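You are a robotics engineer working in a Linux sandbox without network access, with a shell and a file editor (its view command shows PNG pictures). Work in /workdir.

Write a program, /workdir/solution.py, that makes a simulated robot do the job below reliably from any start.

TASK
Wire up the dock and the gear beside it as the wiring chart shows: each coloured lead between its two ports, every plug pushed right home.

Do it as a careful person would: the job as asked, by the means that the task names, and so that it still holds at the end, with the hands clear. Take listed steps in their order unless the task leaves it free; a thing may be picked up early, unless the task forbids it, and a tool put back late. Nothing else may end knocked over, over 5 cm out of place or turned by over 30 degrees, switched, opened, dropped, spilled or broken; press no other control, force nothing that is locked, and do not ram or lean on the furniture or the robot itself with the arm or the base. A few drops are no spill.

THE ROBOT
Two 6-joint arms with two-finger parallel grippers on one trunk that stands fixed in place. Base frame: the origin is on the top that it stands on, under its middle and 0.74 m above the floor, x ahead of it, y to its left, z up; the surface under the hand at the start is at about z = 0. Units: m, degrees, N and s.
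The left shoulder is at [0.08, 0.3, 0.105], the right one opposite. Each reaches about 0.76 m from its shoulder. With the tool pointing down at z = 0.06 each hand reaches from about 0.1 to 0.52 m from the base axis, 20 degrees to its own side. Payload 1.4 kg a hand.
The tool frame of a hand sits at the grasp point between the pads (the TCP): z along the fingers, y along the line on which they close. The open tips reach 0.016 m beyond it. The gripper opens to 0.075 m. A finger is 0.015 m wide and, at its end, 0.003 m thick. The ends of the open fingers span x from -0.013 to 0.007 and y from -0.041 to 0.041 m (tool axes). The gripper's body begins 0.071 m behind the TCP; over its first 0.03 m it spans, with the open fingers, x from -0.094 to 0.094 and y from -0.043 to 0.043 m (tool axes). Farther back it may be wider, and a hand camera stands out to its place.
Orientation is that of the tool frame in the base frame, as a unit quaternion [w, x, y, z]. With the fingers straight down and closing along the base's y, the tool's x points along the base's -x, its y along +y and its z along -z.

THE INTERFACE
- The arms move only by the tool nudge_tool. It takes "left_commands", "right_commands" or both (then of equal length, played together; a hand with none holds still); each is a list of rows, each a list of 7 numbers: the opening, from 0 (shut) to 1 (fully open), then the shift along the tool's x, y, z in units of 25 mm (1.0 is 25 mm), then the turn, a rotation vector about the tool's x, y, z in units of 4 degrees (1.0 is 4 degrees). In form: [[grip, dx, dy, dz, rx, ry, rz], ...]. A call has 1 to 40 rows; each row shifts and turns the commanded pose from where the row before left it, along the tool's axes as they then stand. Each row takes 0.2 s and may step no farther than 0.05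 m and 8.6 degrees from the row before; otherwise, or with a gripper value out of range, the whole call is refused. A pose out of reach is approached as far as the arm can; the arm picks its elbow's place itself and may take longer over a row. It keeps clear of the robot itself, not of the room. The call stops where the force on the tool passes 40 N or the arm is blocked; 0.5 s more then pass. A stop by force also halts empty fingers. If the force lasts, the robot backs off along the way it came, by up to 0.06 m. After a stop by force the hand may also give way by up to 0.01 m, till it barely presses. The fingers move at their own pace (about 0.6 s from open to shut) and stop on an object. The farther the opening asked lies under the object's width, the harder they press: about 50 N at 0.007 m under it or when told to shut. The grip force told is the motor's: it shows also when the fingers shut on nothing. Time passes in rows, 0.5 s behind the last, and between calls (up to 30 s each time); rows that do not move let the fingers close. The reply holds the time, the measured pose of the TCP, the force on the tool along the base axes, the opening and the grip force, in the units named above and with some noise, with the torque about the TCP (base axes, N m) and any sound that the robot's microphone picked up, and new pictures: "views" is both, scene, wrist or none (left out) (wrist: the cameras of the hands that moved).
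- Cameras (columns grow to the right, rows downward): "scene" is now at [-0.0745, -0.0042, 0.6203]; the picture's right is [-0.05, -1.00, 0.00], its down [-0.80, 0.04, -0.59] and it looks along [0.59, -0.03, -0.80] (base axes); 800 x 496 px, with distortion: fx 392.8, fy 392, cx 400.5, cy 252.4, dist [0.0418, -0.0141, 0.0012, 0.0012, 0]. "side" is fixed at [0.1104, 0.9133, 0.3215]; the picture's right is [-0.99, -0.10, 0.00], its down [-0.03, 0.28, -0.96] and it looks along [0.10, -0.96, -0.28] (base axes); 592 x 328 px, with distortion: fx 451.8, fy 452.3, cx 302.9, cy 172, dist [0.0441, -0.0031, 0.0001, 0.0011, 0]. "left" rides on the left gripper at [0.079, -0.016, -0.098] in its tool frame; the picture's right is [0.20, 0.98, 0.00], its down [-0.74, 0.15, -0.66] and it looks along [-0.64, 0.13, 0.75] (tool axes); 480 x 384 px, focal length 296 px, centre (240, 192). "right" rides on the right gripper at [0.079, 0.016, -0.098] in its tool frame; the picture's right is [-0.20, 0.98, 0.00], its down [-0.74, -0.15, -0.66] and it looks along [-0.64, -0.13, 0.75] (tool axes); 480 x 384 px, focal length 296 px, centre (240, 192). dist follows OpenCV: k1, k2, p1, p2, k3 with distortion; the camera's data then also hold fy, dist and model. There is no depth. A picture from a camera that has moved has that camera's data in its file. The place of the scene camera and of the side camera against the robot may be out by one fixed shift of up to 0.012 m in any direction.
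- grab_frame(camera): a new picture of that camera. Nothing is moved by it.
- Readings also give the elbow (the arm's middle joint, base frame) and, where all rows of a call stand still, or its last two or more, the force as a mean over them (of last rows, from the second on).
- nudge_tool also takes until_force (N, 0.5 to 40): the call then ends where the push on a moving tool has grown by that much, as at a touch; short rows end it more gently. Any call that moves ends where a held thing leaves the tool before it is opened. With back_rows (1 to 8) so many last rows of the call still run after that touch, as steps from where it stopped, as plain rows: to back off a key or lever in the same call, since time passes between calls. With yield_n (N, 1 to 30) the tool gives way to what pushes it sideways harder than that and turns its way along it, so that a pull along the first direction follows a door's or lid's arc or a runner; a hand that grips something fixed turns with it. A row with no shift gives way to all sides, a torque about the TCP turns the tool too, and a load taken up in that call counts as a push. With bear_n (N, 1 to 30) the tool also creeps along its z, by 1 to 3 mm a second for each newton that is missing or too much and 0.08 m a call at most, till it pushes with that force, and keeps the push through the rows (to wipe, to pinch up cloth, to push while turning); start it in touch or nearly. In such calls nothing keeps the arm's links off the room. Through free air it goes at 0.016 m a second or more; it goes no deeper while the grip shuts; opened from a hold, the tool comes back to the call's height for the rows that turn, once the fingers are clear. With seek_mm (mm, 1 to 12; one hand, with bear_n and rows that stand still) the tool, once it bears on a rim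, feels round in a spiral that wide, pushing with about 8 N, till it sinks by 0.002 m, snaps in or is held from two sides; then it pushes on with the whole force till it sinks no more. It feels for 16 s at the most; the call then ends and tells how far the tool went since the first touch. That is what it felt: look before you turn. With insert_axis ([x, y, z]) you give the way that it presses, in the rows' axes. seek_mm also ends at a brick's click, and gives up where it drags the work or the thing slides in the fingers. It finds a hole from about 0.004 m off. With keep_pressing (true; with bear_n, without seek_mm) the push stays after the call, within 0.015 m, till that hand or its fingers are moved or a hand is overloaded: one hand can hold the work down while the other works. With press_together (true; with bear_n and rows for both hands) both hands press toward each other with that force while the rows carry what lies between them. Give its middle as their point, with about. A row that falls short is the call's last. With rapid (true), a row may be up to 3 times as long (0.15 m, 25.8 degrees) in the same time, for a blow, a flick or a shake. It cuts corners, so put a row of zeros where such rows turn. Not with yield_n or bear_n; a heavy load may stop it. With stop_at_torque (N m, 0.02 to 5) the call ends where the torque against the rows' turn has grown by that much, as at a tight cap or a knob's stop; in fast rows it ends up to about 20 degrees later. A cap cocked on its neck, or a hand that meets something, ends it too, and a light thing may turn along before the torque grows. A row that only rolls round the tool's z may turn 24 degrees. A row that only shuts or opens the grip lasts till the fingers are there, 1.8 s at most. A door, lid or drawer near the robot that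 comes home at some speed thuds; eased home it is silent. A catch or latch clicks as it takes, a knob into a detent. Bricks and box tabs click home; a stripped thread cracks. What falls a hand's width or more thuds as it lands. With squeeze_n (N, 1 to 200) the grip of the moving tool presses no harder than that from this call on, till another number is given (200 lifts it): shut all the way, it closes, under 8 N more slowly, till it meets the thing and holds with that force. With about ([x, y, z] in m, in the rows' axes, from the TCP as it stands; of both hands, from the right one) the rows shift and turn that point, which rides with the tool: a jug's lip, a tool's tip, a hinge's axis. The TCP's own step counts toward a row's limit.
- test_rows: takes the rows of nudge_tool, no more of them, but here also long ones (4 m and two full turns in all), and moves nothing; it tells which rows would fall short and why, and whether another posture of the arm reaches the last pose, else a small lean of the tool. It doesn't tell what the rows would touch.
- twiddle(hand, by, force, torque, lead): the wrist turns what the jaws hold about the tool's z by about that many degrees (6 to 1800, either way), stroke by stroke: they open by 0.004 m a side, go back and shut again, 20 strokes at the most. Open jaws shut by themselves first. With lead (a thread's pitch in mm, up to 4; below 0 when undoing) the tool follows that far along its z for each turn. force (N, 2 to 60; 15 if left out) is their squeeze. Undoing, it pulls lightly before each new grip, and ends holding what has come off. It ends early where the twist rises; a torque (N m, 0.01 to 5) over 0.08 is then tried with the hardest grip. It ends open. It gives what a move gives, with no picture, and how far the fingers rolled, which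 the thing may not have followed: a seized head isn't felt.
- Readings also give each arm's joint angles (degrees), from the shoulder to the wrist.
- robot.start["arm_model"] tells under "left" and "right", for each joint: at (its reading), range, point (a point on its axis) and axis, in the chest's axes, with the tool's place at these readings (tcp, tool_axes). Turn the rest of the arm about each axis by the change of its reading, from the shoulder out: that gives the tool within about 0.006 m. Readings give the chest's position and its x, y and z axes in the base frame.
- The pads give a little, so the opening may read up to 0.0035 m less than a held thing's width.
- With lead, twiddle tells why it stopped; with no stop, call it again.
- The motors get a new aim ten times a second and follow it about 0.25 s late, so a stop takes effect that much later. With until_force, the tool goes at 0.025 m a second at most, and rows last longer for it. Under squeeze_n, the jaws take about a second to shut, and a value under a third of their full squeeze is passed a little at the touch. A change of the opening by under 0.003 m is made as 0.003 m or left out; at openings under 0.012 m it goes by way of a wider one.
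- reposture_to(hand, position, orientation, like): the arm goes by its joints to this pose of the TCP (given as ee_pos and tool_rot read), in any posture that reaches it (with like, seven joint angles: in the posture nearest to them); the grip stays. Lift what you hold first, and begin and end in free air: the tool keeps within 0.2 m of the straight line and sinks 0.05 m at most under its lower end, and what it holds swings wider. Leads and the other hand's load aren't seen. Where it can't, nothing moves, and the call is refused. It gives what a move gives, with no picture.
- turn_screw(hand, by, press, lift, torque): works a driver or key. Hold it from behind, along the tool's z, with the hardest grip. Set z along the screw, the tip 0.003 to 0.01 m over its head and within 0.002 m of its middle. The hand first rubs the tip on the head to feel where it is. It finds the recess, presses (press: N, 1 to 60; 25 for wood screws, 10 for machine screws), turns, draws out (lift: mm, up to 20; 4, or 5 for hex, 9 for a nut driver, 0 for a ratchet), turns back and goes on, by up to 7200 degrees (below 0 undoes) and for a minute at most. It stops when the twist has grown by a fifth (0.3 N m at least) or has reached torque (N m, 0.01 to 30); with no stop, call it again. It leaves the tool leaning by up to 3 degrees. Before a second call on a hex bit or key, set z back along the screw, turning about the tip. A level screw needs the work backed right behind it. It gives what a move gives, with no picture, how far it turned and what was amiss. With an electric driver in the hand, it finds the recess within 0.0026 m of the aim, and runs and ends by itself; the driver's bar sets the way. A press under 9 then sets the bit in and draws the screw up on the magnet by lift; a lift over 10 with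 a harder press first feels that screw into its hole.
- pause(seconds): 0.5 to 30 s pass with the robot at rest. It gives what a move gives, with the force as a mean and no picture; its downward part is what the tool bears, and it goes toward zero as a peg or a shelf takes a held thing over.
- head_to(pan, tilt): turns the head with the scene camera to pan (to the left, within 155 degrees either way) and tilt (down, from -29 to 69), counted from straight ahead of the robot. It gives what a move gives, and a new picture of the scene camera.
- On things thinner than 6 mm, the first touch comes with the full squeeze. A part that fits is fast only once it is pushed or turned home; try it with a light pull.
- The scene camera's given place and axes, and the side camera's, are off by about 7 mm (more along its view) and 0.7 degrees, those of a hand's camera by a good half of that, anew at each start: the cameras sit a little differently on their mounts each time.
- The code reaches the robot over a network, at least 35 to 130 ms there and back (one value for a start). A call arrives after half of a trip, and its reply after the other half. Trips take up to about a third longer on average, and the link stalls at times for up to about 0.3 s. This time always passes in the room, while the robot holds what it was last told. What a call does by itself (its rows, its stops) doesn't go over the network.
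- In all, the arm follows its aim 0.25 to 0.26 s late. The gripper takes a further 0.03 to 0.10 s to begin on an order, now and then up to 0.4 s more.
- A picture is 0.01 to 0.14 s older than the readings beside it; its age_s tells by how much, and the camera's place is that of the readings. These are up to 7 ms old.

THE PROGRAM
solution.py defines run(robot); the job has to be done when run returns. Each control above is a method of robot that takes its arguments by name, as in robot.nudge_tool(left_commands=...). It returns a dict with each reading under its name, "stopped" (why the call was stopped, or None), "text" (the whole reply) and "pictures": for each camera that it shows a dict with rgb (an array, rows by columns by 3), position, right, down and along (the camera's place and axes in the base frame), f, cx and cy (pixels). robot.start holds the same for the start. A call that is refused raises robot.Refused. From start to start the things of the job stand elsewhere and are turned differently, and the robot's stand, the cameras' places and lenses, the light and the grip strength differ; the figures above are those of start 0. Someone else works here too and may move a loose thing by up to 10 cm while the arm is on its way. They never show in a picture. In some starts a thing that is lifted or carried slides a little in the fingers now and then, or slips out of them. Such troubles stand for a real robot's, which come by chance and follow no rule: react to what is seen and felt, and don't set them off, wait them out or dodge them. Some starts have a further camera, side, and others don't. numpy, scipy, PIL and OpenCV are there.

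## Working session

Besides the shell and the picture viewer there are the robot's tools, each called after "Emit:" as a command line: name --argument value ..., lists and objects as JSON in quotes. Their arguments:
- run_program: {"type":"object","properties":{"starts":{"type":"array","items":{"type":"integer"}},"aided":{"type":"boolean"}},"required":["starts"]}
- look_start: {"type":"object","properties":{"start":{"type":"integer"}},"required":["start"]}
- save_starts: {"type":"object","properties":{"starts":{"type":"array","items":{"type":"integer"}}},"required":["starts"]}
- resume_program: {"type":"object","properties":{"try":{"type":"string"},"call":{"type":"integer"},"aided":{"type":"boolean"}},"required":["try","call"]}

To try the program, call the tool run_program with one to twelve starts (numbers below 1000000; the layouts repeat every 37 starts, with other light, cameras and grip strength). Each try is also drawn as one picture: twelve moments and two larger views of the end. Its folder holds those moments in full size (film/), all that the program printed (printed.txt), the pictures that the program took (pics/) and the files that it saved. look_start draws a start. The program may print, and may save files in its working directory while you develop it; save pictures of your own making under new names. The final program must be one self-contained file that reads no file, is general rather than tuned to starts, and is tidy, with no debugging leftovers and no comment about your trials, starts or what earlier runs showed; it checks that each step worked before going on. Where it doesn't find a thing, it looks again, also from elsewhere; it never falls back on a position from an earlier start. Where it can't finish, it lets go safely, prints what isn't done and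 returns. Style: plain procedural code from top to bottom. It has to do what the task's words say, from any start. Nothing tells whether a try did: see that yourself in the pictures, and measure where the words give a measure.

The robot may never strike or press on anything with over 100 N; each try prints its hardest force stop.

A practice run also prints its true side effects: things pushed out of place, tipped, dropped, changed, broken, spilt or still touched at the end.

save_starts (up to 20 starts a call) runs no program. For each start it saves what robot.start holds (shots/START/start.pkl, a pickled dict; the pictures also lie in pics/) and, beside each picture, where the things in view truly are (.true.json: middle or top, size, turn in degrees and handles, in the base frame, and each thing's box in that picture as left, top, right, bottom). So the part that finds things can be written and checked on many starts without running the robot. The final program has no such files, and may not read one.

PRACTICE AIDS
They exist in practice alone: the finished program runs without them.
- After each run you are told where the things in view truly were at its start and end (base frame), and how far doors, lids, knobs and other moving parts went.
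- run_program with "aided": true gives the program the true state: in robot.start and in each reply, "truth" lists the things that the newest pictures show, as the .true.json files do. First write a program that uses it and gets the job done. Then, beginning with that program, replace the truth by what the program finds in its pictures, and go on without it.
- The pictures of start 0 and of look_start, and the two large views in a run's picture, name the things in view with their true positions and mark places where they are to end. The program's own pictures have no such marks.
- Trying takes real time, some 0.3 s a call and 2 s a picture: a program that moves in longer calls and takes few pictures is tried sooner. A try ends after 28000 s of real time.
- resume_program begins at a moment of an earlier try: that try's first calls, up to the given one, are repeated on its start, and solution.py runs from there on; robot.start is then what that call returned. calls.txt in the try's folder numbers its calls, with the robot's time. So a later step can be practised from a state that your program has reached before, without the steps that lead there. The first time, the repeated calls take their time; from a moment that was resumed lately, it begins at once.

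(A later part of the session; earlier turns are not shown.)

```bash
cd /workdir && cat src/j_find.py src/l_plan.py
```

```text
# ---------------------------------------------------------------- finding the loose plugs

def solid_mask(pic, C, hands):
    """The pixels that show the devices, the plugs that are in, the wall, the robot's pole and feet, or these arms."""
    plugged = [[-.04, PORTS[n][3] - .009, .022, 0, PORTS[n][3] + .009, .038] for n in S['home']]
    mask, outlines = np.zeros(pic['rgb'].shape[:2], np.uint8), []
    for box in np.r_[BOXES[:8].clip([-1, -1, 0] * 2), np.reshape(plugged, (-1, 6))]:
        for share in np.arange(4) / 4:
            low, size = box[:3], box[3:] - box[:3]
            corners = low + ((CORNERS + 1) / [2, 8, 2] + [0, share, 0]) * np.minimum(size, [.15, 1, 1])
            if ((corners - C[:3, 3]) @ C[:3, 2]).min() > .01:
                outlines.append(project(pic, C, corners))
    balls = [(c, r - .008) for c, r in zip(*fixed_balls())]
    for hand in hands:
        balls += [(c, max(r - .01, .012)) for c, r in zip(*arm_balls(hand, S['q'][hand], opening(hand)))]
    for side in (-.3, .3):
        plate = apply(S['base'], CORNERS * [.045, .11, 0] + [.06, side, 0])
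        if ((plate - C[:3, 3]) @ C[:3, 2]).min() > .01:
            outlines.append(project(pic, C, plate))
    for centre, radius in balls:
        if (centre - C[:3, 3]) @ C[:3, 2] > radius + .02:
            outlines.append(project(pic, C, centre + radius * GLOBE))
    for points in outlines:
        cv2.fillConvexPoly(mask, cv2.convexHull(np.int32(np.clip(points, -4000, 4000))), 1)
    return mask > 0


def make_view(pic, C, hidden, low, high, cell):
    """A picture with its camera's pose, and for each cell of a map of the desk from low to high the pixel that shows it."""
    xs, ys = np.arange(low[0], high[0], cell), np.arange(low[1], high[1], cell)
    points = np.dstack([*np.meshgrid(xs, ys, indexing='ij'), np.full((len(xs), len(ys)), .006)])
    pixels = np.float32(project(pic, C, points).reshape(len(xs), len(ys), 2))
    pixels[((points - C[:3, 3]) @ C[:3, 2] < .03) | (points[..., 1] < WALL_Y)] = -9
    desk = (points[..., 0] < .005) | (points[..., 1] > DEVICES['speaker'][0]) | (points[..., 1] < DEVICES['power unit'][1])
    return dict(pic=pic, C=C, hidden=hidden, low=np.array(low), cell=cell, pixels=pixels,
                seen=cv2.remap(np.float32(~hidden), pixels, None, cv2.INTER_NEAREST) * desk)


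def desk_map(view, colour):
    return cv2.remap(colour_maps(view['pic'])[colour], view['pixels'], None, cv2.INTER_LINEAR)


def plug_template(size, angle, smear, cell, half):
    """Weights that reward the colour on a plug that lies at this angle, and punish it around the plug."""
    length, width, height = size[:3]
    ends = np.array([[1, 1], [1, -1], [-1, 1], [-1, -1]])

    def drawn(*parts):
        mask = np.zeros((2 * half + 1,) * 2, np.uint8)
        for points, high in parts:
            points = np.array(points) @ about(2, angle)[:2, :2].T
            points = np.r_[points + smear * high / 2, points - smear * high / 2][:, ::-1] / cell + half
            cv2.fillConvexPoly(mask, cv2.convexHull(np.int32(points * 16)), 1, cv2.LINE_8, 4)
        return mask
    rear = -length / 2
    body = drawn((ends * [length / 2 - .002, width / 2 - .002], height * .8))
    relief = drawn(([[rear, .003], [rear, -.003], [rear - .01, .0012], [rear - .01, -.0012]], .004)) & ~body
    ring = drawn((ends * [length / 2 + .008, width / 2 + .005], height)) & ~drawn(
        (ends * [length / 2 + .001, width / 2 + .0005], height), (ends * [.01, .005] + [rear - .008, 0], .008))
    front = drawn((ends * [.004, .004] + [length / 2 + .006, 0], 0)) & ring
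    return np.float32(.75 * body / body.sum() + .25 * relief / max(relief.sum(), 1) - .8 * ring / ring.sum() - .2 * front / max(front.sum(), 1))


def lying(place, angle, size, roll=0):
    """The pose of a plug that lies on the desk with the middle of its body at this place."""
    height = ROUNDING + np.abs(about(0, roll)[2, 1:]) @ (np.array(size[1:3]) / 2 - ROUNDING)
    return frame([place[0], place[1], height], about(2, angle) @ about(0, roll)) @ frame([size[0] / 2, 0, 0])


def roll_of(P):
    return np.degrees(np.arctan2(P[2, 1], P[2, 2]))


def middle(P):
    return apply(P, [-.014, 0, 0])


def trace_cord(view, colour, P, steps=20):
    """Points along the cord from the plug on, 8 mm apart, and how clearly a thin line of its colour shows at each."""
    shown, at, angle, points, marks = colour_maps(view['pic'])[colour], apply(P, [-.038, 0, 0])[:2], np.radians(heading(-P[:, 0])), [], []
    for _ in range(steps):
        angles = angle + np.radians(np.arange(-40, 41, 5))
        ways = np.c_[np.cos(angles), np.sin(angles)]
        spots = at + ways[:, None, None] * np.array([.004, .008, .012, .016])[:, None, None] + (ways @ [[0, 1], [-1, 0]])[:, None, None] * np.c_[[0, -.007, .007]]
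        pixels = project(view['pic'], view['C'], np.insert(spots, 2, .003, axis=3))
        seen = cv2.remap(shown, np.float32(pixels)[None], None, cv2.INTER_LINEAR).reshape(len(angles), 4, 3).mean(1)
        ridge = seen[:, 0] - .5 * seen[:, 1:].mean(1) - .5 * seen[:, 1:].max(1)
        best = np.argmax(ridge - .25 * (angles - angle) ** 2)
        at, angle = at + .008 * ways[best], angles[best]
        points.append(at)
        marks.append(ridge[best])
    return np.array(points), np.array(marks)


def find_plugs(view, colour, most=8):
    """The plugs of this colour that lie in the view, the surest first."""
    size, cell, C = plug_size(colour), view['cell'], view['C']
    half, reach = round(.036 / cell), round(.008 / cell)
    shown = np.pad(desk_map(view, colour), half + reach)
    blobs, found = cv2.GaussianBlur(shown, (0, 0), .004 / cell), []
    blobs = (blobs - np.maximum(0, 2 * cv2.GaussianBlur(shown, (0, 0), .014 / cell) - .7))[half + reach:-half - reach, half + reach:-half - reach]
    blobs *= view['seen']
    hidden = view['hidden'] | (cv2.blur(np.max([colour_maps(view['pic'])[c] for c in COLOURS if c not in (colour, 'black')], 0), (3, 3)) > .5)
    for _ in range(most):
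        _, peak, _, (j, i) = cv2.minMaxLoc(blobs)
        if peak < .35:
            break
        cv2.circle(blobs, (j, i), round(.014 / cell), 0, -1)
        place = view['low'] + np.array([i, j]) * cell
        smear, best = (place - C[:2, 3]) / (C[2, 3] - .006), (-1,)
        for angle in range(0, 360, 15):
            scores = cv2.matchTemplate(shown[i:i + 2 * (half + reach) + 1, j:j + 2 * (half + reach) + 1], plug_template(size, angle, smear, cell, half), cv2.TM_CCORR)
            _, score, _, at = cv2.minMaxLoc(scores)
            best = max(best, (score, angle, at))
        if best[0] > .35:
            P = lying(place + (np.array(best[2][::-1]) - reach) * cell, best[1], size)
            fit = fit_plug(view['pic'], C, colour, P, (.005, .005, 0, 0, 0, .2), hidden)
            if fit:
                cord, marks = trace_cord(view, colour, fit['P'])
                sure = best[0] - 1.5 * fit['miss'] + .4 * min(marks[:6].mean(), .6) - .5 * max(0, .8 - fit['share'])
                found.append(dict(colour=colour, P=fit['P'], sure=sure, cord=cord, marks=marks, view=view, hidden=hidden))
    found = sorted([plug for plug in found if plug['sure'] > .35], key=lambda plug: -plug['sure'])
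    return [plug for n, plug in enumerate(found) if all(np.linalg.norm(middle(plug['P']) - middle(other['P'])) > .014 for other in found[:n])]


def rolled_pose(plug, held):
    """How a plug lies that its twisted cord may have rolled, given the wrong width that a grip on it has read."""
    view, P, size = plug['view'], plug['P'], plug_size(plug['colour'])
    edgewise, poses = abs(held + .001 - size[2]) < .001, [(np.inf, P)]
    for roll in (0, 30, -30, 45) + (-45, 60, -60) * (size[1] > size[2]) + (90,) * int(edgewise):
        fit = fit_plug(view['pic'], view['C'], plug['colour'], lying(middle(P), heading(P[:, 0]), size, roll), (.005, .005, 0, 0, 0, .2), plug['hidden'])
        poses += [(fit['miss'] * (1 if roll else 1.2 if edgewise else .85), fit['P'])] if fit else []
    return min(poses, key=lambda pose: pose[0])[1]


def covered(view, points, colours):
    """How surely each of these places shows a lead of one of the colours."""
    pixels = project(view['pic'], view['C'], points)
    return np.max([sample(colour_maps(view['pic'])[colour], pixels) for colour in colours], 0) * ~sample(view['hidden'], pixels)


def crossings(plug):
    """How far behind the body's front other leads lie on the plug or on the first part of its cord, as a list of distances."""
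    P, size = plug['P'], plug_size(plug['colour'])
    backs, others = np.arange(-size[3], .1, .0005), [colour for colour in COLOURS if colour != plug['colour']]
    spine = np.r_[apply(P, [[size[3], 0, 0], [-size[0] - RELIEF[0], 0, 0]])[:, :2], plug['cord']]
    marks = np.r_[-size[3], size[0] + RELIEF[0] + .008 * np.arange(len(spine) - 1)]
    heights = np.interp(backs, [-size[3], 0, size[0], size[0] + RELIEF[0], .06], [.009, size[2], size[2], .008, .004])
    points = np.c_[np.interp(backs, marks, spine[:, 0]), np.interp(backs, marks, spine[:, 1]), heights]
    over_tip = covered(plug['view'], points, [colour for colour in others if colour != 'black'])
    on_top = np.where(backs < .002, over_tip, covered(plug['view'], points, others)) > .6
    return backs[1:-1][on_top[2:] & on_top[1:-1] & on_top[:-2]]


def crowding(plug):
    """The area, in square millimetres, of cords and other plugs that lie where the fingers come down beside the plug."""
    view, P, size = plug['view'], plug['P'], plug_size(plug['colour'])
    points = apply(P, [(x, side * (size[1] / 2 + y), .003 - size[2] / 2) for x in np.arange(-.028, -.006, .001)
                       for y in np.arange(.001, .009, .001) for side in (1, -1)])
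    body, relief, scale = plug_distances(view['pic'], view['C'], P, size, project(view['pic'], view['C'], points))
    outside = np.minimum(body, relief) > .002 * scale + 1
    others = covered(view, points, [colour for colour in COLOURS if colour not in (plug['colour'], 'black')])
    return int((np.maximum(others, covered(view, points, [plug['colour'], 'black']) * outside) > .65).sum())


def read_chart(pic, C):
    """The two ports of each colour, from the twelve wires that leave the chart's drawing of the devices; None if they aren't clearly seen."""
    ys, readings = np.arange(.21, -.31, -.001), []
    for z in np.arange(.175, .235, .003):
        pixels = project(pic, C, np.c_[np.full(len(ys), .19 + .3 * (z - .1)), ys, np.full(len(ys), z)])
        line = cv2.blur(cv2.remap(pic['rgb'], np.float32(pixels)[None], None, cv2.INTER_LINEAR).astype(np.float32), (3, 1))
        ink = 1 - line[0] / (cv2.morphologyEx(line, cv2.MORPH_CLOSE, np.ones((1, 19)))[0] + 1)
        depth = ink.max(1)
        wires = np.flatnonzero((depth == cv2.dilate(depth[None], np.ones((1, 15)))[0]) & (depth > .22))
        wires = wires[(np.diff(wires, prepend=3) > 7) & (wires < len(ys) - 10)]
        for first in range(len(wires) - len(PORTS) + 1):
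            unlike = cdist(ink[wires[first:first + len(PORTS)]], np.repeat(INKS, 2, 0), 'cosine')
            ports, ends = linear_sum_assignment(unlike)
            pairs = np.sort(np.argsort(ends).reshape(-1, 2)).tolist()
            if unlike[ports, ends].max() < .04 and all(PORTS[a][2] == PORTS[b][2] for a, b in pairs):
                readings.append(pairs)
    best = max(readings, key=readings.count, default=None)
    return dict(zip(COLOURS, best)) if readings.count(best) >= max(3, .7 * len(readings)) else None


# ---------------------------------------------------------------- planning grips

GRIPS = ((45, .027), (47, .032), (38, .027), (30, .027))  # the tool's tilt, and how far its TCP lies behind the body's front
CORD = (.028, .004, .004, 0)


def reachable(hand, T, width, least=.003):
    """The joints for this pose if the arm is clear of things there, or None."""
    q = joints_for(hand, T)
    return q if q is not None and clearance(hand, q, width, -least - .005, loaded=False) > least and robot_allows(hand, q) else None


def grip_pose(P, width, back, tilt, roll=0., turn=0., above=.0012):
    """The tool's pose around a lying plug, opened to this width, with its lowest fingertip just above the desk."""
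    lean = about(2, heading(P[:, 0]) + turn) @ about(0, roll)
    R, tips, axis = lean @ tool_rot(0, tilt), FINGER[0] + [0, width / 2, 0], apply(P, [-back, 0, 0])
    lowest = (np.r_[tips, tips * [1, -1, 1]] @ R[2]).min()
    return frame(axis + lean[:, 2] * (above - lowest - axis[2]) / lean[2, 2], R)


def gripped(T, P):
    """Where the tool that shut at T holds a plug that lay at P: midway between the fingers and square to them."""
    L = inv(T) @ P
    ahead, across = L[:3, 0] * [1, 0, 1] / np.hypot(L[0, 0], L[2, 0]), [0, np.sign(L[1, 1]), 0]
    return frame(L[:3, 3] * [1, 0, 1], np.c_[ahead, across, np.cross(ahead, across)])


def over(T, height=.03):
    """The pose from which the tool comes down to T, in the plane between its fingers."""
    up = np.array([0, 0, 1]) - T[2, 1] * T[:3, 1]
    return shifted(T, *up * height)


def can_grip(hand, T, width, least=.003):
    return all(reachable(hand, pose, width, least) is not None for pose in (T, over(T)))


def port_pose(port, x=0., y=0., z=0.):
    return frame([x, PORTS[port][3] + y, PORT_Z + z])


def can_insert(hand, port, load, width, least=.003):
    return all(reachable(hand, port_pose(port, x, 0, z) @ inv(load), width, least) is not None for x, z in ((0, 0), (-.04, .01)))


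def usual_loads(port):
    """How each of the grips holds a plug for this port."""
    size = PLUGS[PORTS[port][2]]
    P = lying((0, 0), 0, size)
    return [gripped(grip_pose(P, size[1] + .011, back, tilt), P) for tilt, back in GRIPS]


def serves(hand, port):
    return any(can_insert(hand, port, load, PLUGS[PORTS[port][2]][1] + .005, .0035) for load in usual_loads(port))


def free_ports(colour):
    return [port for port in S['wiring'][colour] if port not in S['home']]


def direct_plans(plug, P, hands=HANDS):
    """The grips with which one hand can take the plug from the desk straight into a port, the nearest hand and port first."""
    size, roll = plug_size(plug['colour']), roll_of(P)

    def stretch(hand, port):
        shoulder = S['arm'][hand]['points'][0]
        return abs(PORTS[port][3] - shoulder[1]) + .3 * np.linalg.norm(P[:3, 3] - shoulder) + .3 * abs(PORTS[port][3] - P[1, 3])
    for hand, port in sorted([(hand, port) for hand in hands for port in plug['ports']], key=lambda pair: stretch(*pair)):
        for tilt, back in GRIPS if abs(roll) < 50 else ():
            width = size[1] + .011
            T = grip_pose(P, size[1] + .004 if abs(roll) > 1 else width, back, tilt, .8 * roll)
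            if joints_for(hand, T) is not None and can_insert(hand, port, gripped(T, P), size[1] + .005, .0035) and can_grip(hand, T, width):
                yield dict(hand=hand, port=port, T=T, width=width)
                break


def lifting_grips(hand, P, size, above=.0012):
    """The grips from above with which the hand can take a plug or a cord, the plainest first."""
    options = [(abs(roll) + abs(tilt - 5) / 3 + (.011 - spare) * 2000, spare, roll, tilt, turn) for spare in (.011, .007) for turn in (0, 180)
               for roll in (0, 12, -12, 23, -23, 33, -33) for tilt in (5, 25, -20) if abs(roll) < 30 or size[1] < .015]
    for _, spare, roll, tilt, turn in sorted(options):
        width = size[1] * np.cos(np.radians(roll)) + size[2] * abs(np.sin(np.radians(roll))) / 2 + spare
        back = .014 + .008 * np.sin(np.radians(tilt)) * np.cos(np.radians(turn))
        T = grip_pose(P, size[1], back, tilt, roll, turn, max(min(above, .0012), above - size[1] * abs(np.sin(np.radians(roll)))))
        if can_grip(hand, T, width, .0015):
            yield T, width


def steps_needed(hand, plug, P):
    """0 if the hand can plug it in straight from the pose P, 1 if after a change of grip, 2 if it can only move it, else 3."""
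    if any(direct_plans(plug, P, [hand])):
        return 0
    grips = list(islice(lifting_grips(hand, P, plug_size(plug['colour'])), 8))
    ahead = any(T[:3, 1] @ P[:3, 1] > 0 for T, _ in grips) and any(serves(hand, port) for port in plug['ports'])
    return 1 if ahead else 2 if grips else 3
```

```bash
cd /workdir && cat src/n_insert.py
```

```text
# ---------------------------------------------------------------- plugging in
# S['load'] holds a held plug's pose in the tool's frame.
# S['skew'] takes the hand's pose as its joints read to its pose as its camera last saw it against the fronts.

PLAY = np.array([.004, .008, .008, .026, .024, .02])  # a joint follows its order evenly once it has run this far one way
FLEX = .0012  # how much deeper the plug's end reads under a light push
SUNK = .0036  # it reads deeper than this under a firm push only if it is in the socket
PECKS = ((0, .3), (0, -.7), (0, 1.3), (0, -1.7), (0, 2.3), (1.1, .3), (-1.1, .3), (0, -2.7), (0, 3.3), (1.1, -.9), (-1.1, -.9), (1.1, 1.5), (-1.1, 1.5))


def correct_by_sight(hand):
    """Renews the skew from the hand's newest picture; true if the fronts were found in it."""
    fix = find_fronts(S['pic'][hand], S['skew'] @ camera(hand), 2)
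    if fix:
        S['skew'] = fix['C'] @ inv(camera(hand))
    return fix is not None


def rear_rise(hand, colour):
    """How much higher than thought the held plug's rear edge shows in the hand's newest picture; None if it doesn't show."""
    pic, size = S['pic'][hand], plug_size(colour)
    ys, zs = np.linspace(-1, 1, 15) * (size[1] / 2 - .0016), np.arange(.007, -.007, -.0001)
    points = [(ROUNDING - size[0], y, z - size[2] / 2) for y in ys for z in zs]
    pixels = project(pic, S['mount'][hand], apply(S['load'][hand], points))
    shown = cv2.remap(colour_maps(pic)[colour], np.float32(pixels)[None], None, cv2.INTER_LINEAR).reshape(len(ys), -1)
    hidden = sample(finger_mask(hand, True), pixels).reshape(len(ys), -1)
    edges = []
    for line, behind in zip(shown, hidden):
        drops = [n for n in np.flatnonzero((line[:-1] > .5) & (line[1:] <= .5)) if 15 <= n < len(zs) - 15]
        edges += [zs[n] for n in drops if line[n - 15:n].mean() > .7 and line[n:n + 15].mean() < .3 and not behind[n - 5:n + 5].any()][:1]
    edges = np.array(edges)
    support = (abs(edges[:, None] - edges) < .0003).sum(1)
    return None if support.max(initial=0) < 2 else float(np.median(edges[abs(edges - edges[support.argmax()]) < .0003]))


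def tip_place(hand, port):
    """Where the end of the held plug is, counted from the middle of the port's mouth."""
    return apply(inv(port_pose(port)) @ S['skew'] @ tool(hand) @ S['load'][hand], [PLUGS[PORTS[port][2]][3], 0, 0])


def tip_joints(hand, port, x, y, z):
    """The joint readings that put the end of the held plug at this place."""
    P = inv(S['skew']) @ port_pose(port, x - PLUGS[PORTS[port][2]][3], y, z)
    q = joints_for(hand, P @ inv(S['load'][hand]), S['q'][hand], -3)
    return S['q'][hand] if q is None else q


def press(hand, port, push, q=None, **options):
    """Orders the soft joints so far beyond q that the plug's end pushes into the port with this force; gives its depth."""
    q = S['q'][hand] if q is None else q
    T, axes, points = forward(S['arm'][hand], q)
    lever = jacobian(axes, points, apply(T @ S['load'][hand], [PLUGS[PORTS[port][2]][3], 0, 0]))[0]
    follow(hand, [q + lever * push / STIFFNESS], **options)
    return tip_place(hand, port)[0]


def line_up(hand, port, x, y, z, look=False):
    """Brings the plug's end near this place, with every joint running the way that it will run into the port."""
    near, far = tip_joints(hand, port, x, y, z), tip_joints(hand, port, x - .005, y, z)
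    follow(hand, [far + np.sign(far - near) * PLAY, near], hold=1, look=look)
    if look:
        correct_by_sight(hand)


def advance(hand, port, depths, y, z):
    """Goes on through these depths, allowing for the present lag of the joints."""
    lag = S['aim'][hand] - S['q'][hand]
    follow(hand, [tip_joints(hand, port, x, y, z) + lag for x in depths], hold=1)


def slide_load(hand, by):
    """Takes the held plug to stand out farther by so much, along the line on which the camera sees its rear edge."""
    ray = apply(S['load'][hand], [-.026, 0, -.006]) - S['mount'][hand][:3, 3]
    S['load'][hand] = shifted(S['load'][hand], *ray * by / (ray @ S['load'][hand][:3, 0]))


def feel_front(hand, port):
    """Presses the plug's end on the front above the socket, and so learns how far the plug stands out of the fingers; true if it met the front."""
    for _ in range(2):
        line_up(hand, port, -.007, 0, .006, look=True)
        depth, push = press(hand, port, 5), 5
        for _ in range(6):
            gain = press(hand, port, push) - depth
            depth += gain
            if push == 8 and gain < .0012:
                draw_back(hand, port, depth - .005)
                slide_load(hand, FLEX - depth)
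                return True
            if gain > .004 and tip_place(hand, port)[2] > .02:
                break
            push = 5 if gain > .004 else 8
        slide_load(hand, -depth)
    return False


def peck(hand, port, y, z, look=False):
    """Sets the plug's end straight against this place of the front and presses lightly; true if it may be in the socket."""
    line_up(hand, port, -.004, y, z, look)
    advance(hand, port, [-.003, -.0015], y, z)
    advance(hand, port, [-.0005, .001, .0025], y, z)
    return press(hand, port, 8) > FLEX + .0004


def draw_back(hand, port, x):
    """Eases off the push, and draws the plug's end straight back to this depth."""
    at = tip_place(hand, port)
    follow(hand, [tip_joints(hand, port, depth, at[1], at[2]) for depth in (at[0] - .002, x)], step=.008)


def astray(hand, port):
    """True if the hand has gone where it couldn't with the plug's end in the socket."""
    x, y, z = tip_place(hand, port)
    return x > PLUGS[PORTS[port][2]][3] + .01 or np.hypot(y, z) > .011


def push_home(hand, port):
    """Pushes the plug in harder and harder till it snaps, gives it a last firm push, and eases off; true if it snapped."""
    across, snaps = tip_place(hand, port)[1:], S['snaps']
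    for push in (10, 13, 16, 19, 21, 22):
        depth = press(hand, port, push, tip_joints(hand, port, tip_place(hand, port)[0], *across))
        if S['snaps'] > snaps:
            break
        if push == 13 and depth < SUNK or astray(hand, port):
            return False
    for push, back in ((23, 0), (15, 0), (4, .002), (1, 0)):
        press(hand, port, push, tip_joints(hand, port, tip_place(hand, port)[0] - back, *across))
    if S['snaps'] > snaps:
        S['snapped'].add(port)
    return S['snaps'] > snaps


def push_anew(hand, port, depth):
    """Takes a fresh, square grip on a plug whose end stands this deep in the port, and pushes it home; true if it snapped."""
    follow(hand, [], PLUGS[PORTS[port][2]][1] + .01, hold=3)
    line_up(hand, port, depth - .003, 0, 0)
    advance(hand, port, [depth - .002, depth - .001], 0, 0)
    advance(hand, port, [depth], 0, 0)
    follow(hand, [], 0, hold=4)
    return fits(opening(hand), PLUGS[PORTS[port][2]][1]) and push_home(hand, port)


def insert(hand, port):
    """Pecks round the socket's place till the plug's end sinks in, and pushes the plug home; true if it snapped."""
    stops = S['stops']
    if not feel_front(hand, port):
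        return False
    for n, (y, z) in enumerate(PECKS):
        if S['stops'] > stops:
            return False
        if peck(hand, port, y / 1000, z / 1000, look=not n) and push_home(hand, port):
            return True
        if tip_place(hand, port)[0] > .004:
            break
        draw_back(hand, port, -.004)
    for _ in range(2):
        depth = tip_place(hand, port)[0]
        if depth > .004 and not astray(hand, port) and push_anew(hand, port, min(depth, PLUGS[PORTS[port][2]][3] - .001)):
            return True
    return False


def plug_in(hand, colour, port):
    """Takes the plug that the hand holds to the port and pushes it home; true if it went in."""
    size = plug_size(colour)
    before = port_pose(port, -.07, 0, .022) @ inv(S['load'][hand])
    views = [frame(before[:3, 3] + [back, 0, 0], tool_rot(0, tilt)) for tilt in (22, 30, 38) for back in (0, -.02)]
    if not any(travel(hand, reachable(hand, T, size[1], .008), look=True) for T in views) or not fits(opening(hand), size[1]):
        return False
    sight_row(hand)
    anchor(hand)
    rise = rear_rise(hand, colour) or .0005
    S['load'][hand] = S['load'][hand] @ frame([0, 0, rise])
    slide_load(hand, .0015 + 4 * max(0, rise - .001))
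    if not can_insert(hand, port, S['load'][hand], size[1], .001):
        return False
    S['skew'] = np.eye(4)
    slide(hand, port_pose(port, -size[3] - .02, 0, .01) @ inv(S['load'][hand]))
    if insert(hand, port):
        return True
    draw_back(hand, port, -.025)
    return False


def leave_plug(hand, port):
    """Opens the fingers round a plug that is in, and draws them away."""
    S['load'].pop(hand, None)
    follow(hand, [], PLUGS[PORTS[port][2]][1] + .008, hold=3)
    slide(hand, tool(hand) @ frame([0, 0, -.04]), step=.015)
    S['home'].add(port)
    S['laid'] = None


# ---------------------------------------------------------------- checking the ports
# S['seat'] holds how far each plug seemed to stand out when it was first seen home, since the light shifts its edges a little.

OUTS = np.arange(-.005, .022, .0001)


def colour_of(port):
    return next(colour for colour in COLOURS if port in S['wiring'][colour])


def hand_for(port):
    return min(HANDS, key=lambda hand: abs(S['arm'][hand]['points'][0, 1] - PORTS[port][3]))


def edge_colours(pic, C, port, x, facing):
    """The colours at one of the rounded top edges of a plug, if that stood out of the port by each of OUTS."""
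    _, width, height, _ = PLUGS[PORTS[port][2]]
    edge = np.array([x, 0, height / 2 - ROUNDING]) + about(1, facing)[:, 2] * ROUNDING
    points = edge + [(-out, y, 0) for out in OUTS for y in np.linspace(-1, 1, 9) * (width / 2 - .003)]
    pixels = np.float32(project(pic, C, apply(port_pose(port), points))).reshape(len(OUTS), -1, 2)
    return cv2.GaussianBlur(cv2.remap(np.float32(pic['rgb']), pixels, None, cv2.INTER_CUBIC).mean(1), (1, 0), 0, sigmaY=4)


def out_by_front_edge(pic, C, port):
    """How far the plug stands out, from the step in colour at which its plain top begins."""
    line = edge_colours(pic, C, port, -ROUNDING, 40)
    steps = np.linalg.norm(line[10:160] - line[:150], axis=1)
    uneven = [np.linalg.norm(line[n + 20:n + 110] - line[n + 60:n + 110].mean(0), axis=1).max() for n in range(len(steps))]
    first = max(np.argmax(steps - .5 * np.array(uneven)) - 5, 0)
    return OUTS[first + np.argmax(steps[first:first + 11]) + 5]


def out_by_rear_edge(pic, C, port):
    """How far the plug stands out, from the gleam on its rear edge."""
    line = edge_colours(pic, C, port, ROUNDING - PLUGS[PORTS[port][2]][0], -45).sum(1)
    rise, fall = line[20:170] - line[:150], line[20:170] - line[40:190]
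    return OUTS[np.argmax(np.minimum(rise, fall) + .5 * fall) + 20]


def standing_out(hand, port):
    """How far the plug in this port stands out from its seat in the hand's newest picture: infinite if the port is empty, None if unclear."""
    pic, C, colour = S['pic'][hand], S['skew'] @ camera(hand), colour_of(port)
    gray = cv2.cvtColor(pic['rgb'], cv2.COLOR_RGB2GRAY).astype(np.float32)
    empty = any(MARKS[int(found[0])][2] == port and found[3] == PORT_Z for found in match_marks(pic, gray, C, .002, 1, .75))
    rear = apply(port_pose(port), [(x, y, 0) for x in np.arange(-.036, -.024, .001) for y in (-.002, 0, .002)])
    if empty or sample(colour_maps(pic)[colour], project(pic, C, rear)).mean() < .5:
        return np.inf if empty or port not in S['snapped'] else None
    front = project(pic, C, [(0, PORTS[port][3] + y, z) for y in (-.03, .03) for z in (0 if colour == 'black' else .022, .08)])
    mirrored = outline_mask(gray.shape, [front]) > 0
    fit = fit_plug(pic, C, colour, port_pose(port, -.002), (.005, .001, .0003, 0, .01, .04), mirrored | finger_mask(hand))
    return np.median([out_by_front_edge(pic, C, port), out_by_rear_edge(pic, C, port), .0005 - fit['P'][0, 3] if fit else .002])


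def look_at_port(port, again=False):
    """How far the plug in this port stands out, as a hand's camera sees it from above; None if it gets no good view."""
    hand = hand_for(port)
    park(HANDS[hand == 'left'])
    stances = ((-.055, .075, 0), (-.06, .09, 0), (-.07, .105, 0), (-.07, .08, 10), (-.08, .09, 20), (-.09, .07, 25), (-.11, .08, 35))
    for (x, z, tilt), yaw in product(stances, (20, -20) if again else (0,)):
        T = frame([0, PORTS[port][3], z], about(2, yaw)) @ frame([x, 0, 0], tool_rot(0, tilt))
        if travel(hand, reachable(hand, T, OPEN, .008), OPEN, look=True):
            fix = sight_row(hand)
            if fix:
                S['skew'] = fix['C'] @ inv(camera(hand))
                return standing_out(hand, port)
    return None


def press_again(port, out, view, redo):
    """Grips the plug just seen to stand out so far and pushes it home; with redo, it is laid on the desk unless it snaps."""
    hand, size = hand_for(port), PLUGS[PORTS[port][2]]
    width, out = size[1] + .01, np.clip(out, .001, size[3] - .003)
    was_home = port in S['home']
    S['home'].discard(port)
    for load in usual_loads(port):
        T = port_pose(port, -out - .003) @ inv(load)
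        if can_insert(hand, port, load, width, .002) and travel(hand, joints_for(hand, T @ frame([0, 0, -.035])), width):
            anchor(hand)
            slide(hand, T, step=.012)
            S['load'][hand] = load
            if push_anew(hand, port, size[3] - out) or not redo:
                leave_plug(hand, port)
            else:
                draw_back(hand, port, -.025)
                put_away(hand, colour_of(port), view)
            return
    if was_home:
        S['home'].add(port)


def check_port(port, view):
    """Takes note if the plug has come out, and presses it while it stands out; true if it was handled."""
    for presses in range(4):
        out, most = look_at_port(port), S['seat'].get(port, .0003) + .0006
        if out is None or most < out < np.inf or out == np.inf and port in S['home']:
            outs = [seen for seen in (out, look_at_port(port, True)) if seen is not None]
            out = None if not outs else np.mean(outs) if max(outs) < min(outs) + .002 else min(outs)
        if out == np.inf:
            S['home'].discard(port)
            S['seat'].pop(port, None)
        elif out is not None and port in S['home'] and (out <= most or presses and out < .002):
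            S['seat'].setdefault(port, max(out, -.0006))
        elif out is not None and presses < 3:
            S['seat'].pop(port, None)
            press_again(port, out, view, presses == 2 and port not in S['redone'])
            S['redone'] |= {port} - S['home']
            continue
        return presses > 0


def check_ports(ports, view):
    """Checks these ports, and again if a plug had to be handled, since that may disturb others."""
    for _ in range(3):
        S['popped'] = False
        if not sum(check_port(port, view) for port in ports) and not S['popped']:
            break
```

```bash
cd /workdir && cat src/k_ready.py src/i_move.py; cat dev/st.py dev/mate.py
```

```text
# ---------------------------------------------------------------- getting ready: the row, the chart and the hands' errors

PARKS = (  # outward bearing, lean and elbow, each kind leaving another part of the desk in view
    ((15, -32, 80), (0, -32, 80)), ((100, 10, 85), (70, 0, 85), (-40, -25, 95), (-20, -25, 95)), ((-45, -25, 95), (-20, -25, 95)))


def park(hand, variant=0):
    """Raises the arm out of the scene camera's view as far as the room lets it."""
    for bearing, lean, elbow in PARKS[variant % 3] + PARKS[0]:
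        q = np.radians([-bearing, lean, elbow, 80, 90, 0])
        if np.abs(q - S['aim'][hand]).max() < .02:
            return True
        if clearance(hand, q, OPEN) > .012 and travel(hand, q, OPEN):
            anchor(hand)
            return True
    return False


def look_round(pan, tilt):
    """A picture from the scene camera, and that camera's pose."""
    pic = note(S['robot'].head_to(pan=float(pan), tilt=float(tilt)))['pictures']['scene']
    return pic, S['base'] @ camera_read(pic)


def row_bearing():
    return heading(apply(inv(S['base']), [0, -.05, 0]))


def locate_row():
    best, score = find_row(S['pic']['scene'])
    for pan, tilt in ((0, 50), (-20, 50), (20, 50), (0, 42)):
        if score > .52:
            break
        best, score = max((best, score), find_row(look_round(pan, tilt)[0]), key=lambda found: found[1])
    place_row(best)
    return score > .4


def learn_wiring():
    for variant, (turn, tilt) in enumerate(((0, 40), (8, 32), (-8, 45), (0, 25), (15, 40), (-15, 35))):
        for hand in HANDS:
            park(hand, variant // 3)
        S['wiring'] = read_chart(*look_round(row_bearing() + turn, tilt))
        if S['wiring']:
            return True
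    return False


def survey_row(hand):
    """Calibrates the hand from views of the fronts and of its own fingertips."""
    shoulder = S['arm'][hand]['points'][0, 1]
    centre = np.clip(shoulder + (-.05 if hand == 'left' else .05), -.33, .17)
    views = ((-.17, 0, .08, 0, 20), (-.11, .1, .07, 0, 25), (-.11, 0, .07, 30, 28), (-.07, -.05, .055, 0, 40), (-.11, -.1, .07, -25, 25),
             (-.11, -.1, .07, 50, 25), (-.13, .05, .07, -15, 25), (-.12, -.2, .07, 10, 25), (-.12, .15, .07, -10, 25), (-.09, .03, .06, 10, 33))
    known = False
    for x, y, z, yaw, tilt in views:
        q = joints_for(hand, frame([x, centre + y, z], tool_rot(yaw, tilt)))
        if q is not None and clearance(hand, q, OPEN) > .025 and travel(hand, q, OPEN, look=True):
            known = sight_fingers(hand)
            sight_row(hand, True)
        if known and len(S['fixes'][hand]) >= 5:
            break
    return len(S['fixes'][hand]) >= 2


def bare_spots(view, radius, own=None):
    """The places of the view's map with nothing but desk, or the lead of the colour own, within this radius."""
    taken = np.max([desk_map(view, colour) for colour in COLOURS if colour != own], 0) > .4
    if own:
        taken &= cv2.dilate(desk_map(view, own), np.ones((3, 3))) < .5
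        taken |= cv2.GaussianBlur(desk_map(view, own), (0, 0), .005 / view['cell']) > .6
    room = cv2.distanceTransform(np.uint8(np.pad(~taken & (view['seen'] > 0), 1)), cv2.DIST_L2, 3)[1:-1, 1:-1] * view['cell']
    return view['low'] + np.argwhere(room > radius) * view['cell']


def touch_desk(hand, view, near):
    """Sets the shut fingertips down on a bare spot near this place, to learn the height of the desk."""
    spots, shoulder = bare_spots(view, .028), S['arm'][hand]['points'][0, :2]
    for spot in spots[np.argsort(np.linalg.norm(spots - near, axis=1))[:3000:150]]:
        T = frame([*spot, .016], tool_rot(heading(spot - shoulder), 0))
        q = joints_for(hand, shifted(T, dz=.025))
        if q is not None and clearance(hand, q, .004) > .015 and travel(hand, q, .004):
            break
    else:
        return
    slide(hand, shifted(T, dz=.01), hold=3)
    free, pressed = force(hand)[2], []
    for height in np.arange(.008, -.016, -.002):
        if not slide(hand, shifted(T, dz=height), hold=3):
            break
        pressed.append((force(hand)[2] - free, S['q'][hand]))
        if pressed[-1][0] > 11:
            S['touches'][hand].append((S['q'][hand], [0, 0, .016], -pressed[-1][0] * GIVE))
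            break
    slide(hand, shifted(T, dz=.04))
    calibrate(hand)


def get_ready():
    if not locate_row():
        return 'the row of devices was not found'
    for hand in HANDS:
        anchor(hand)
    if not learn_wiring():
        return 'the wiring chart could not be read'
    view = desk_view(0)
    for hand in HANDS:
        if not survey_row(hand):
            return f'the {hand} hand does not see the ports'
        shoulder = S['arm'][hand]['points'][0, 1]
        for y in (.08, -.14):
            touch_desk(hand, view, (-.2, np.clip(shoulder + y * (1 if hand == 'left' else -1), -.45, .42)))
        park(hand)
    return None


def desk_view(variant):
    """The desk as the scene camera sees it with the arms out of the way."""
    park('left', variant)
    park('right', variant + variant // 3)
    pic, C = look_round(.6 * row_bearing() + (0, 15, -15, 0)[variant % 4], 60 - 4 * (variant % 2))
    return make_view(pic, C, solid_mask(pic, C, HANDS), (S['base'][0, 3] + .04, WALL_Y), (.1, .65), .002)


# ---------------------------------------------------------------- moving
# S['q'] holds the joints as they read, S['aim'] the joints as they were last commanded.

STIFFNESS = np.array([250., 400., 300., 13., 9., 9.])  # N m per radian
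GIVE = .0001  # how far the arm bends, unseen by its motors, in m per N
OPEN = .075


def note(reply):
    S['reply'] = reply
    S['pic'].update(reply['pictures'])
    heard = ' '.join(line for line in reply['text'].split('\n') if line.startswith('heard'))
    S['snaps'] += heard.count('snap') + heard.count('click')
    S['stops'] += bool(reply['stopped'])
    if 'pop' in heard:
        S['popped'], S['snapped'] = True, set()
    for hand in HANDS:
        S['q'][hand] = joints_read(reply, hand)
    return reply


def tool(hand):
    return tool_at(hand, S['q'][hand])


def opening(hand):
    return S['reply'][hand + '_width']


def force(hand):
    return S['base'][:3, :3] @ S['reply'][hand + '_contact_force']


def row_between(A, B, grip):
    d = inv(A) @ B
    return [float(v) for v in (grip, *d[:3, 3] / .025, *np.degrees(turn_of(d[:3, :3])) / 4)]


def follow(hand, joints, width=None, step=.04, hold=0, look=False, **options):
    """Moves through these joint readings, evenly in the joints from one to the next; true if nothing stopped it."""
    grip = S['grip'][hand] = S['grip'][hand] if width is None else min(1., width / OPEN)
    q, rows = S['aim'][hand], []
    for goal in joints:
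        count, excess = 0, 2
        while excess > 1:
            count = int(count * excess) + 1
            poses = [forward(S['told'][hand], q + (goal - q) * s)[0] for s in np.linspace(0, 1, count + 1)]
            part = [row_between(A, B, grip) for A, B in zip(poses, poses[1:])]
            excess = max(max(np.linalg.norm(r[1:4]) * .025 / step, np.linalg.norm(r[4:]) * 4 / 8) for r in part)
        rows, q = rows + part, goal
    rows += [[float(grip), 0, 0, 0, 0, 0, 0]] * max(hold, 2 * look)
    S['aim'][hand] = q
    while rows:
        part, rows = rows[:40], rows[40:]
        reply = note(S['robot'].nudge_tool(**{hand + '_commands': part}, views='wrist' if look and not rows else 'none', **options))
        if 'out of reach' in reply['text']:
            S['refused'][hand].append(q)
        if reply['stopped'] or 'out of reach' in reply['text']:
            S['aim'][hand] = S['q'][hand]
            return False
    return True


def robot_allows(hand, q):
    """False if the robot has refused to go to these joints, or says that it would: it keeps its hands well off its feet."""
    if any(np.abs(q - other).max() < .06 for other in S['refused'][hand]):
        return False
    if np.linalg.norm(arm_balls(hand, q, OPEN, False)[0][:-10, :2] - S['arm'][hand]['points'][0, :2], axis=1).min() > .135:
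        return True
    high = np.r_[q[0], np.radians([10, 90, 80]), q[4:]]
    poses = [forward(S['told'][hand], joints)[0] for joints in np.r_[np.linspace(S['aim'][hand], high, 5), np.linspace(high, q, 4)[1:]]]
    rows = [row_between(A, B, .5) for A, B in zip(poses, poses[1:])]
    try:
        return f'{len(rows)} (row' not in S['robot'].test_rows(**{hand + '_commands': rows})['text']
    except S['robot'].Refused:
        return True


def line_joints(hand, A, B, q):
    """Joint readings along the straight way from A to B, or None if a part of it is out of reach."""
    d, joints = gap(A, B), []
    count = int(max(np.linalg.norm(d[:3]) / .035, np.linalg.norm(d[3:]) / .13)) + 1
    for s in np.linspace(0, 1, count + 1)[1:]:
        q = joints_for(hand, moved(A, d * s), q, 0)
        if q is None:
            return None
        joints.append(q)
    return joints


def slide(hand, T, **options):
    """Moves the tool straight to T."""
    joints = line_joints(hand, tool_at(hand, S['aim'][hand]), T, S['aim'][hand])
    return joints is not None and follow(hand, joints, **options)


def creep(hand, T, **options):
    """A short step to T that carries on the last move, and allows for the lag of the joints after that."""
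    q = joints_for(hand, T, S['q'][hand], 0)
    return q is not None and np.linalg.norm(force(hand)) < 14 and follow(hand, [q + np.clip(S['aim'][hand] - S['q'][hand], -.02, .02)], **options)


def travel(hand, q, width=None, **options):
    """Goes to the joints q on a way that is clear."""
    way = None if q is None else find_way(hand, S['aim'][hand], q, max(opening(hand), width or 0))
    return way is not None and follow(hand, way, width, **options)


def anchor(hand):
    """Repeats the commanded pose as an absolute order, so that it is known exactly."""
    T = forward(S['told'][hand], S['aim'][hand])[0]
    v = turn_of(T[:3, :3])
    angle = np.linalg.norm(v)
    try:
        note(S['robot'].reposture_to(hand=hand, position=T[:3, 3].tolist(), like=np.degrees(np.insert(S['aim'][hand], 2, 0)).tolist(),
                                     orientation=np.r_[np.cos(angle / 2), v / angle * np.sin(angle / 2)].tolist()))
    except S['robot'].Refused:
        pass


def begin(robot):
    start = robot.start
    S.update(robot=robot, base=np.eye(4), arm={}, cal={}, mount={}, tips={}, pic={}, q={}, load={}, grip=dict.fromkeys(HANDS, 1.))
    S.update(home=set(), snapped=set(), redone=set(), seat={}, snaps=0, stops=0, popped=False)
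    S['told'] = {hand: load_arm(start, hand) for hand in HANDS}
    S['told mount'] = {hand: inv(pose_read(start, hand)) @ camera_read(start['pictures'][hand]) for hand in HANDS}
    S['fixes'], S['touches'], S['refused'] = ({hand: [] for hand in HANDS} for _ in range(3))
    S['tip sightings'] = {hand: ([], []) for hand in HANDS}
    note(start)
    S['aim'] = dict(S['q'])


def place_row(row):
    S['base'] = inv(frame([row[0], row[1], 0], rot([0, 0, row[2]])))
    for hand in HANDS:
        use_calibration(hand, np.zeros(len(CAL_SPREAD)))
import sys; sys.path.insert(0,'/workdir/dev')
from rl import *
exec(lib())
import time
np.set_printoptions(precision=4, suppress=True, linewidth=170)
_C={}
def state(run,i):
    """S as it was just after call i"""
    if run not in _C: _C.clear(); _C[run]=loadrun(run)
    log,S0=_C[run]; r=log[i]
    S.clear(); S.update(snaps=0,stops=0,popped=False,snapped=set(),refused={h:[] for h in HANDS},misses=[],absent=[]); S.update(S0); S.update(pickle.loads(r['state'])); S['pic']={}
    S['fixes']={h:f[:r['nfix'][h]] for h,f in S0['fixes'].items()}
    r=dict(r); r['pictures']={c:pic(log[i],c) for c in r['pictures']}; note(r); return log
def scene_view():
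    p=S['pic']['scene']; C=S['base']@camera_read(p)
    return make_view(p, C, solid_mask(p, C, HANDS), (S['base'][0, 3] + .04, WALL_Y), (.1, .65), .002)
def desc(P):
    R = P[:3, :3]; return '%s yaw %.1f pitch %.1f roll %.1f' % ((P[:3, 3] * 1000).round(1), heading(R[:, 0]), np.degrees(np.arcsin(R[2, 0])), np.degrees(np.arcsin(R[2, 1])))
def draw_plug(im,p,C,P,size,col=(0,255,255),k=1):
    c=project(p,C,apply(P,CORNERS*np.array(size[:3])/2-[size[0]/2,0,0])); f=lambda q:tuple(np.int32(((q if 'dist' in p else np.array([479,383])-q)+.5)*k*16))
    for i in range(8):
        for j in (1,2,4):
            if i&j==0: cv2.line(im,f(c[i]),f(c[i|j]),col,1,cv2.LINE_AA,4)
    t=project(p,C,apply(P,[[0,0,0],[size[3],0,0]])); cv2.line(im,f(t[0]),f(t[1]),col,1,cv2.LINE_AA,4)
def robot_allows(hand,q): return True
exec(open('/workdir/dev/st.py').read())
import re
def turning(view,plug):
    cord,marks=trace_cord(view,plug['colour'],plug['P'],44)
    clear=(marks>.15)&~sample(view['hidden'], project(view['pic'], view['C'], np.insert(cord, 2, .003, axis=1)))
    seen = np.r_[0, np.flatnonzero(clear[1:] & clear[:-1]) + 1]; end = seen[np.r_[np.diff(seen) > 7, True].argmax()] + 1
    d=np.diff(cord[:end],axis=0); a=np.degrees(np.unwrap(np.arctan2(d[:,1],d[:,0])))
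    return end, round(a[-3:].mean()-a[:3].mean()) if len(a)>3 else None
agree=dis=unk=0
for d in sorted(glob.glob('/workdir/runs/04[689]_start*')):
    run=d.split('/')[-1].replace('_start','_').lstrip('0'); done=set()
    for l in open(d+'/dbg.txt'):
        w=l.split()
        if w[1]=='choose_plug' and w[3]!='None' and w[3] not in done:
            done.add(w[3]); i=int(w[0]); state(run,i)
            if 'scene' not in S['pic']: continue
            view=scene_view(); v=np.array(list(map(float,re.findall(r'\[([-\d\. ]+)\]',l)[0].split())))/1000
            F=find_plugs(view,w[3])
            if not F: continue
            p=min(F,key=lambda p:np.linalg.norm(p['P'][:3,3]-v)); ports=eval(re.findall(r'\[[\d, ]+\]',l)[-1])
            e,t=turning(view,p); hid=sample(view['hidden'],project(view['pic'],view['C'],apply(p['P'],[[-.014,.053,0],[-.014,-.053,0]])))
            by=None if t is None or abs(t)<90 else S['wiring'][w[3]][int(t<0)]
            if len(ports)==2: print(run,i,w[3],v[:2],'turn',e,t,'->',by,'hidden L,R',hid)
            elif by is None: unk+=1
            elif by==ports[0]: agree+=1
            else: dis+=1; print('   differs',run,i,w[3],e,t,ports)
print(agree,dis,unk)
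```

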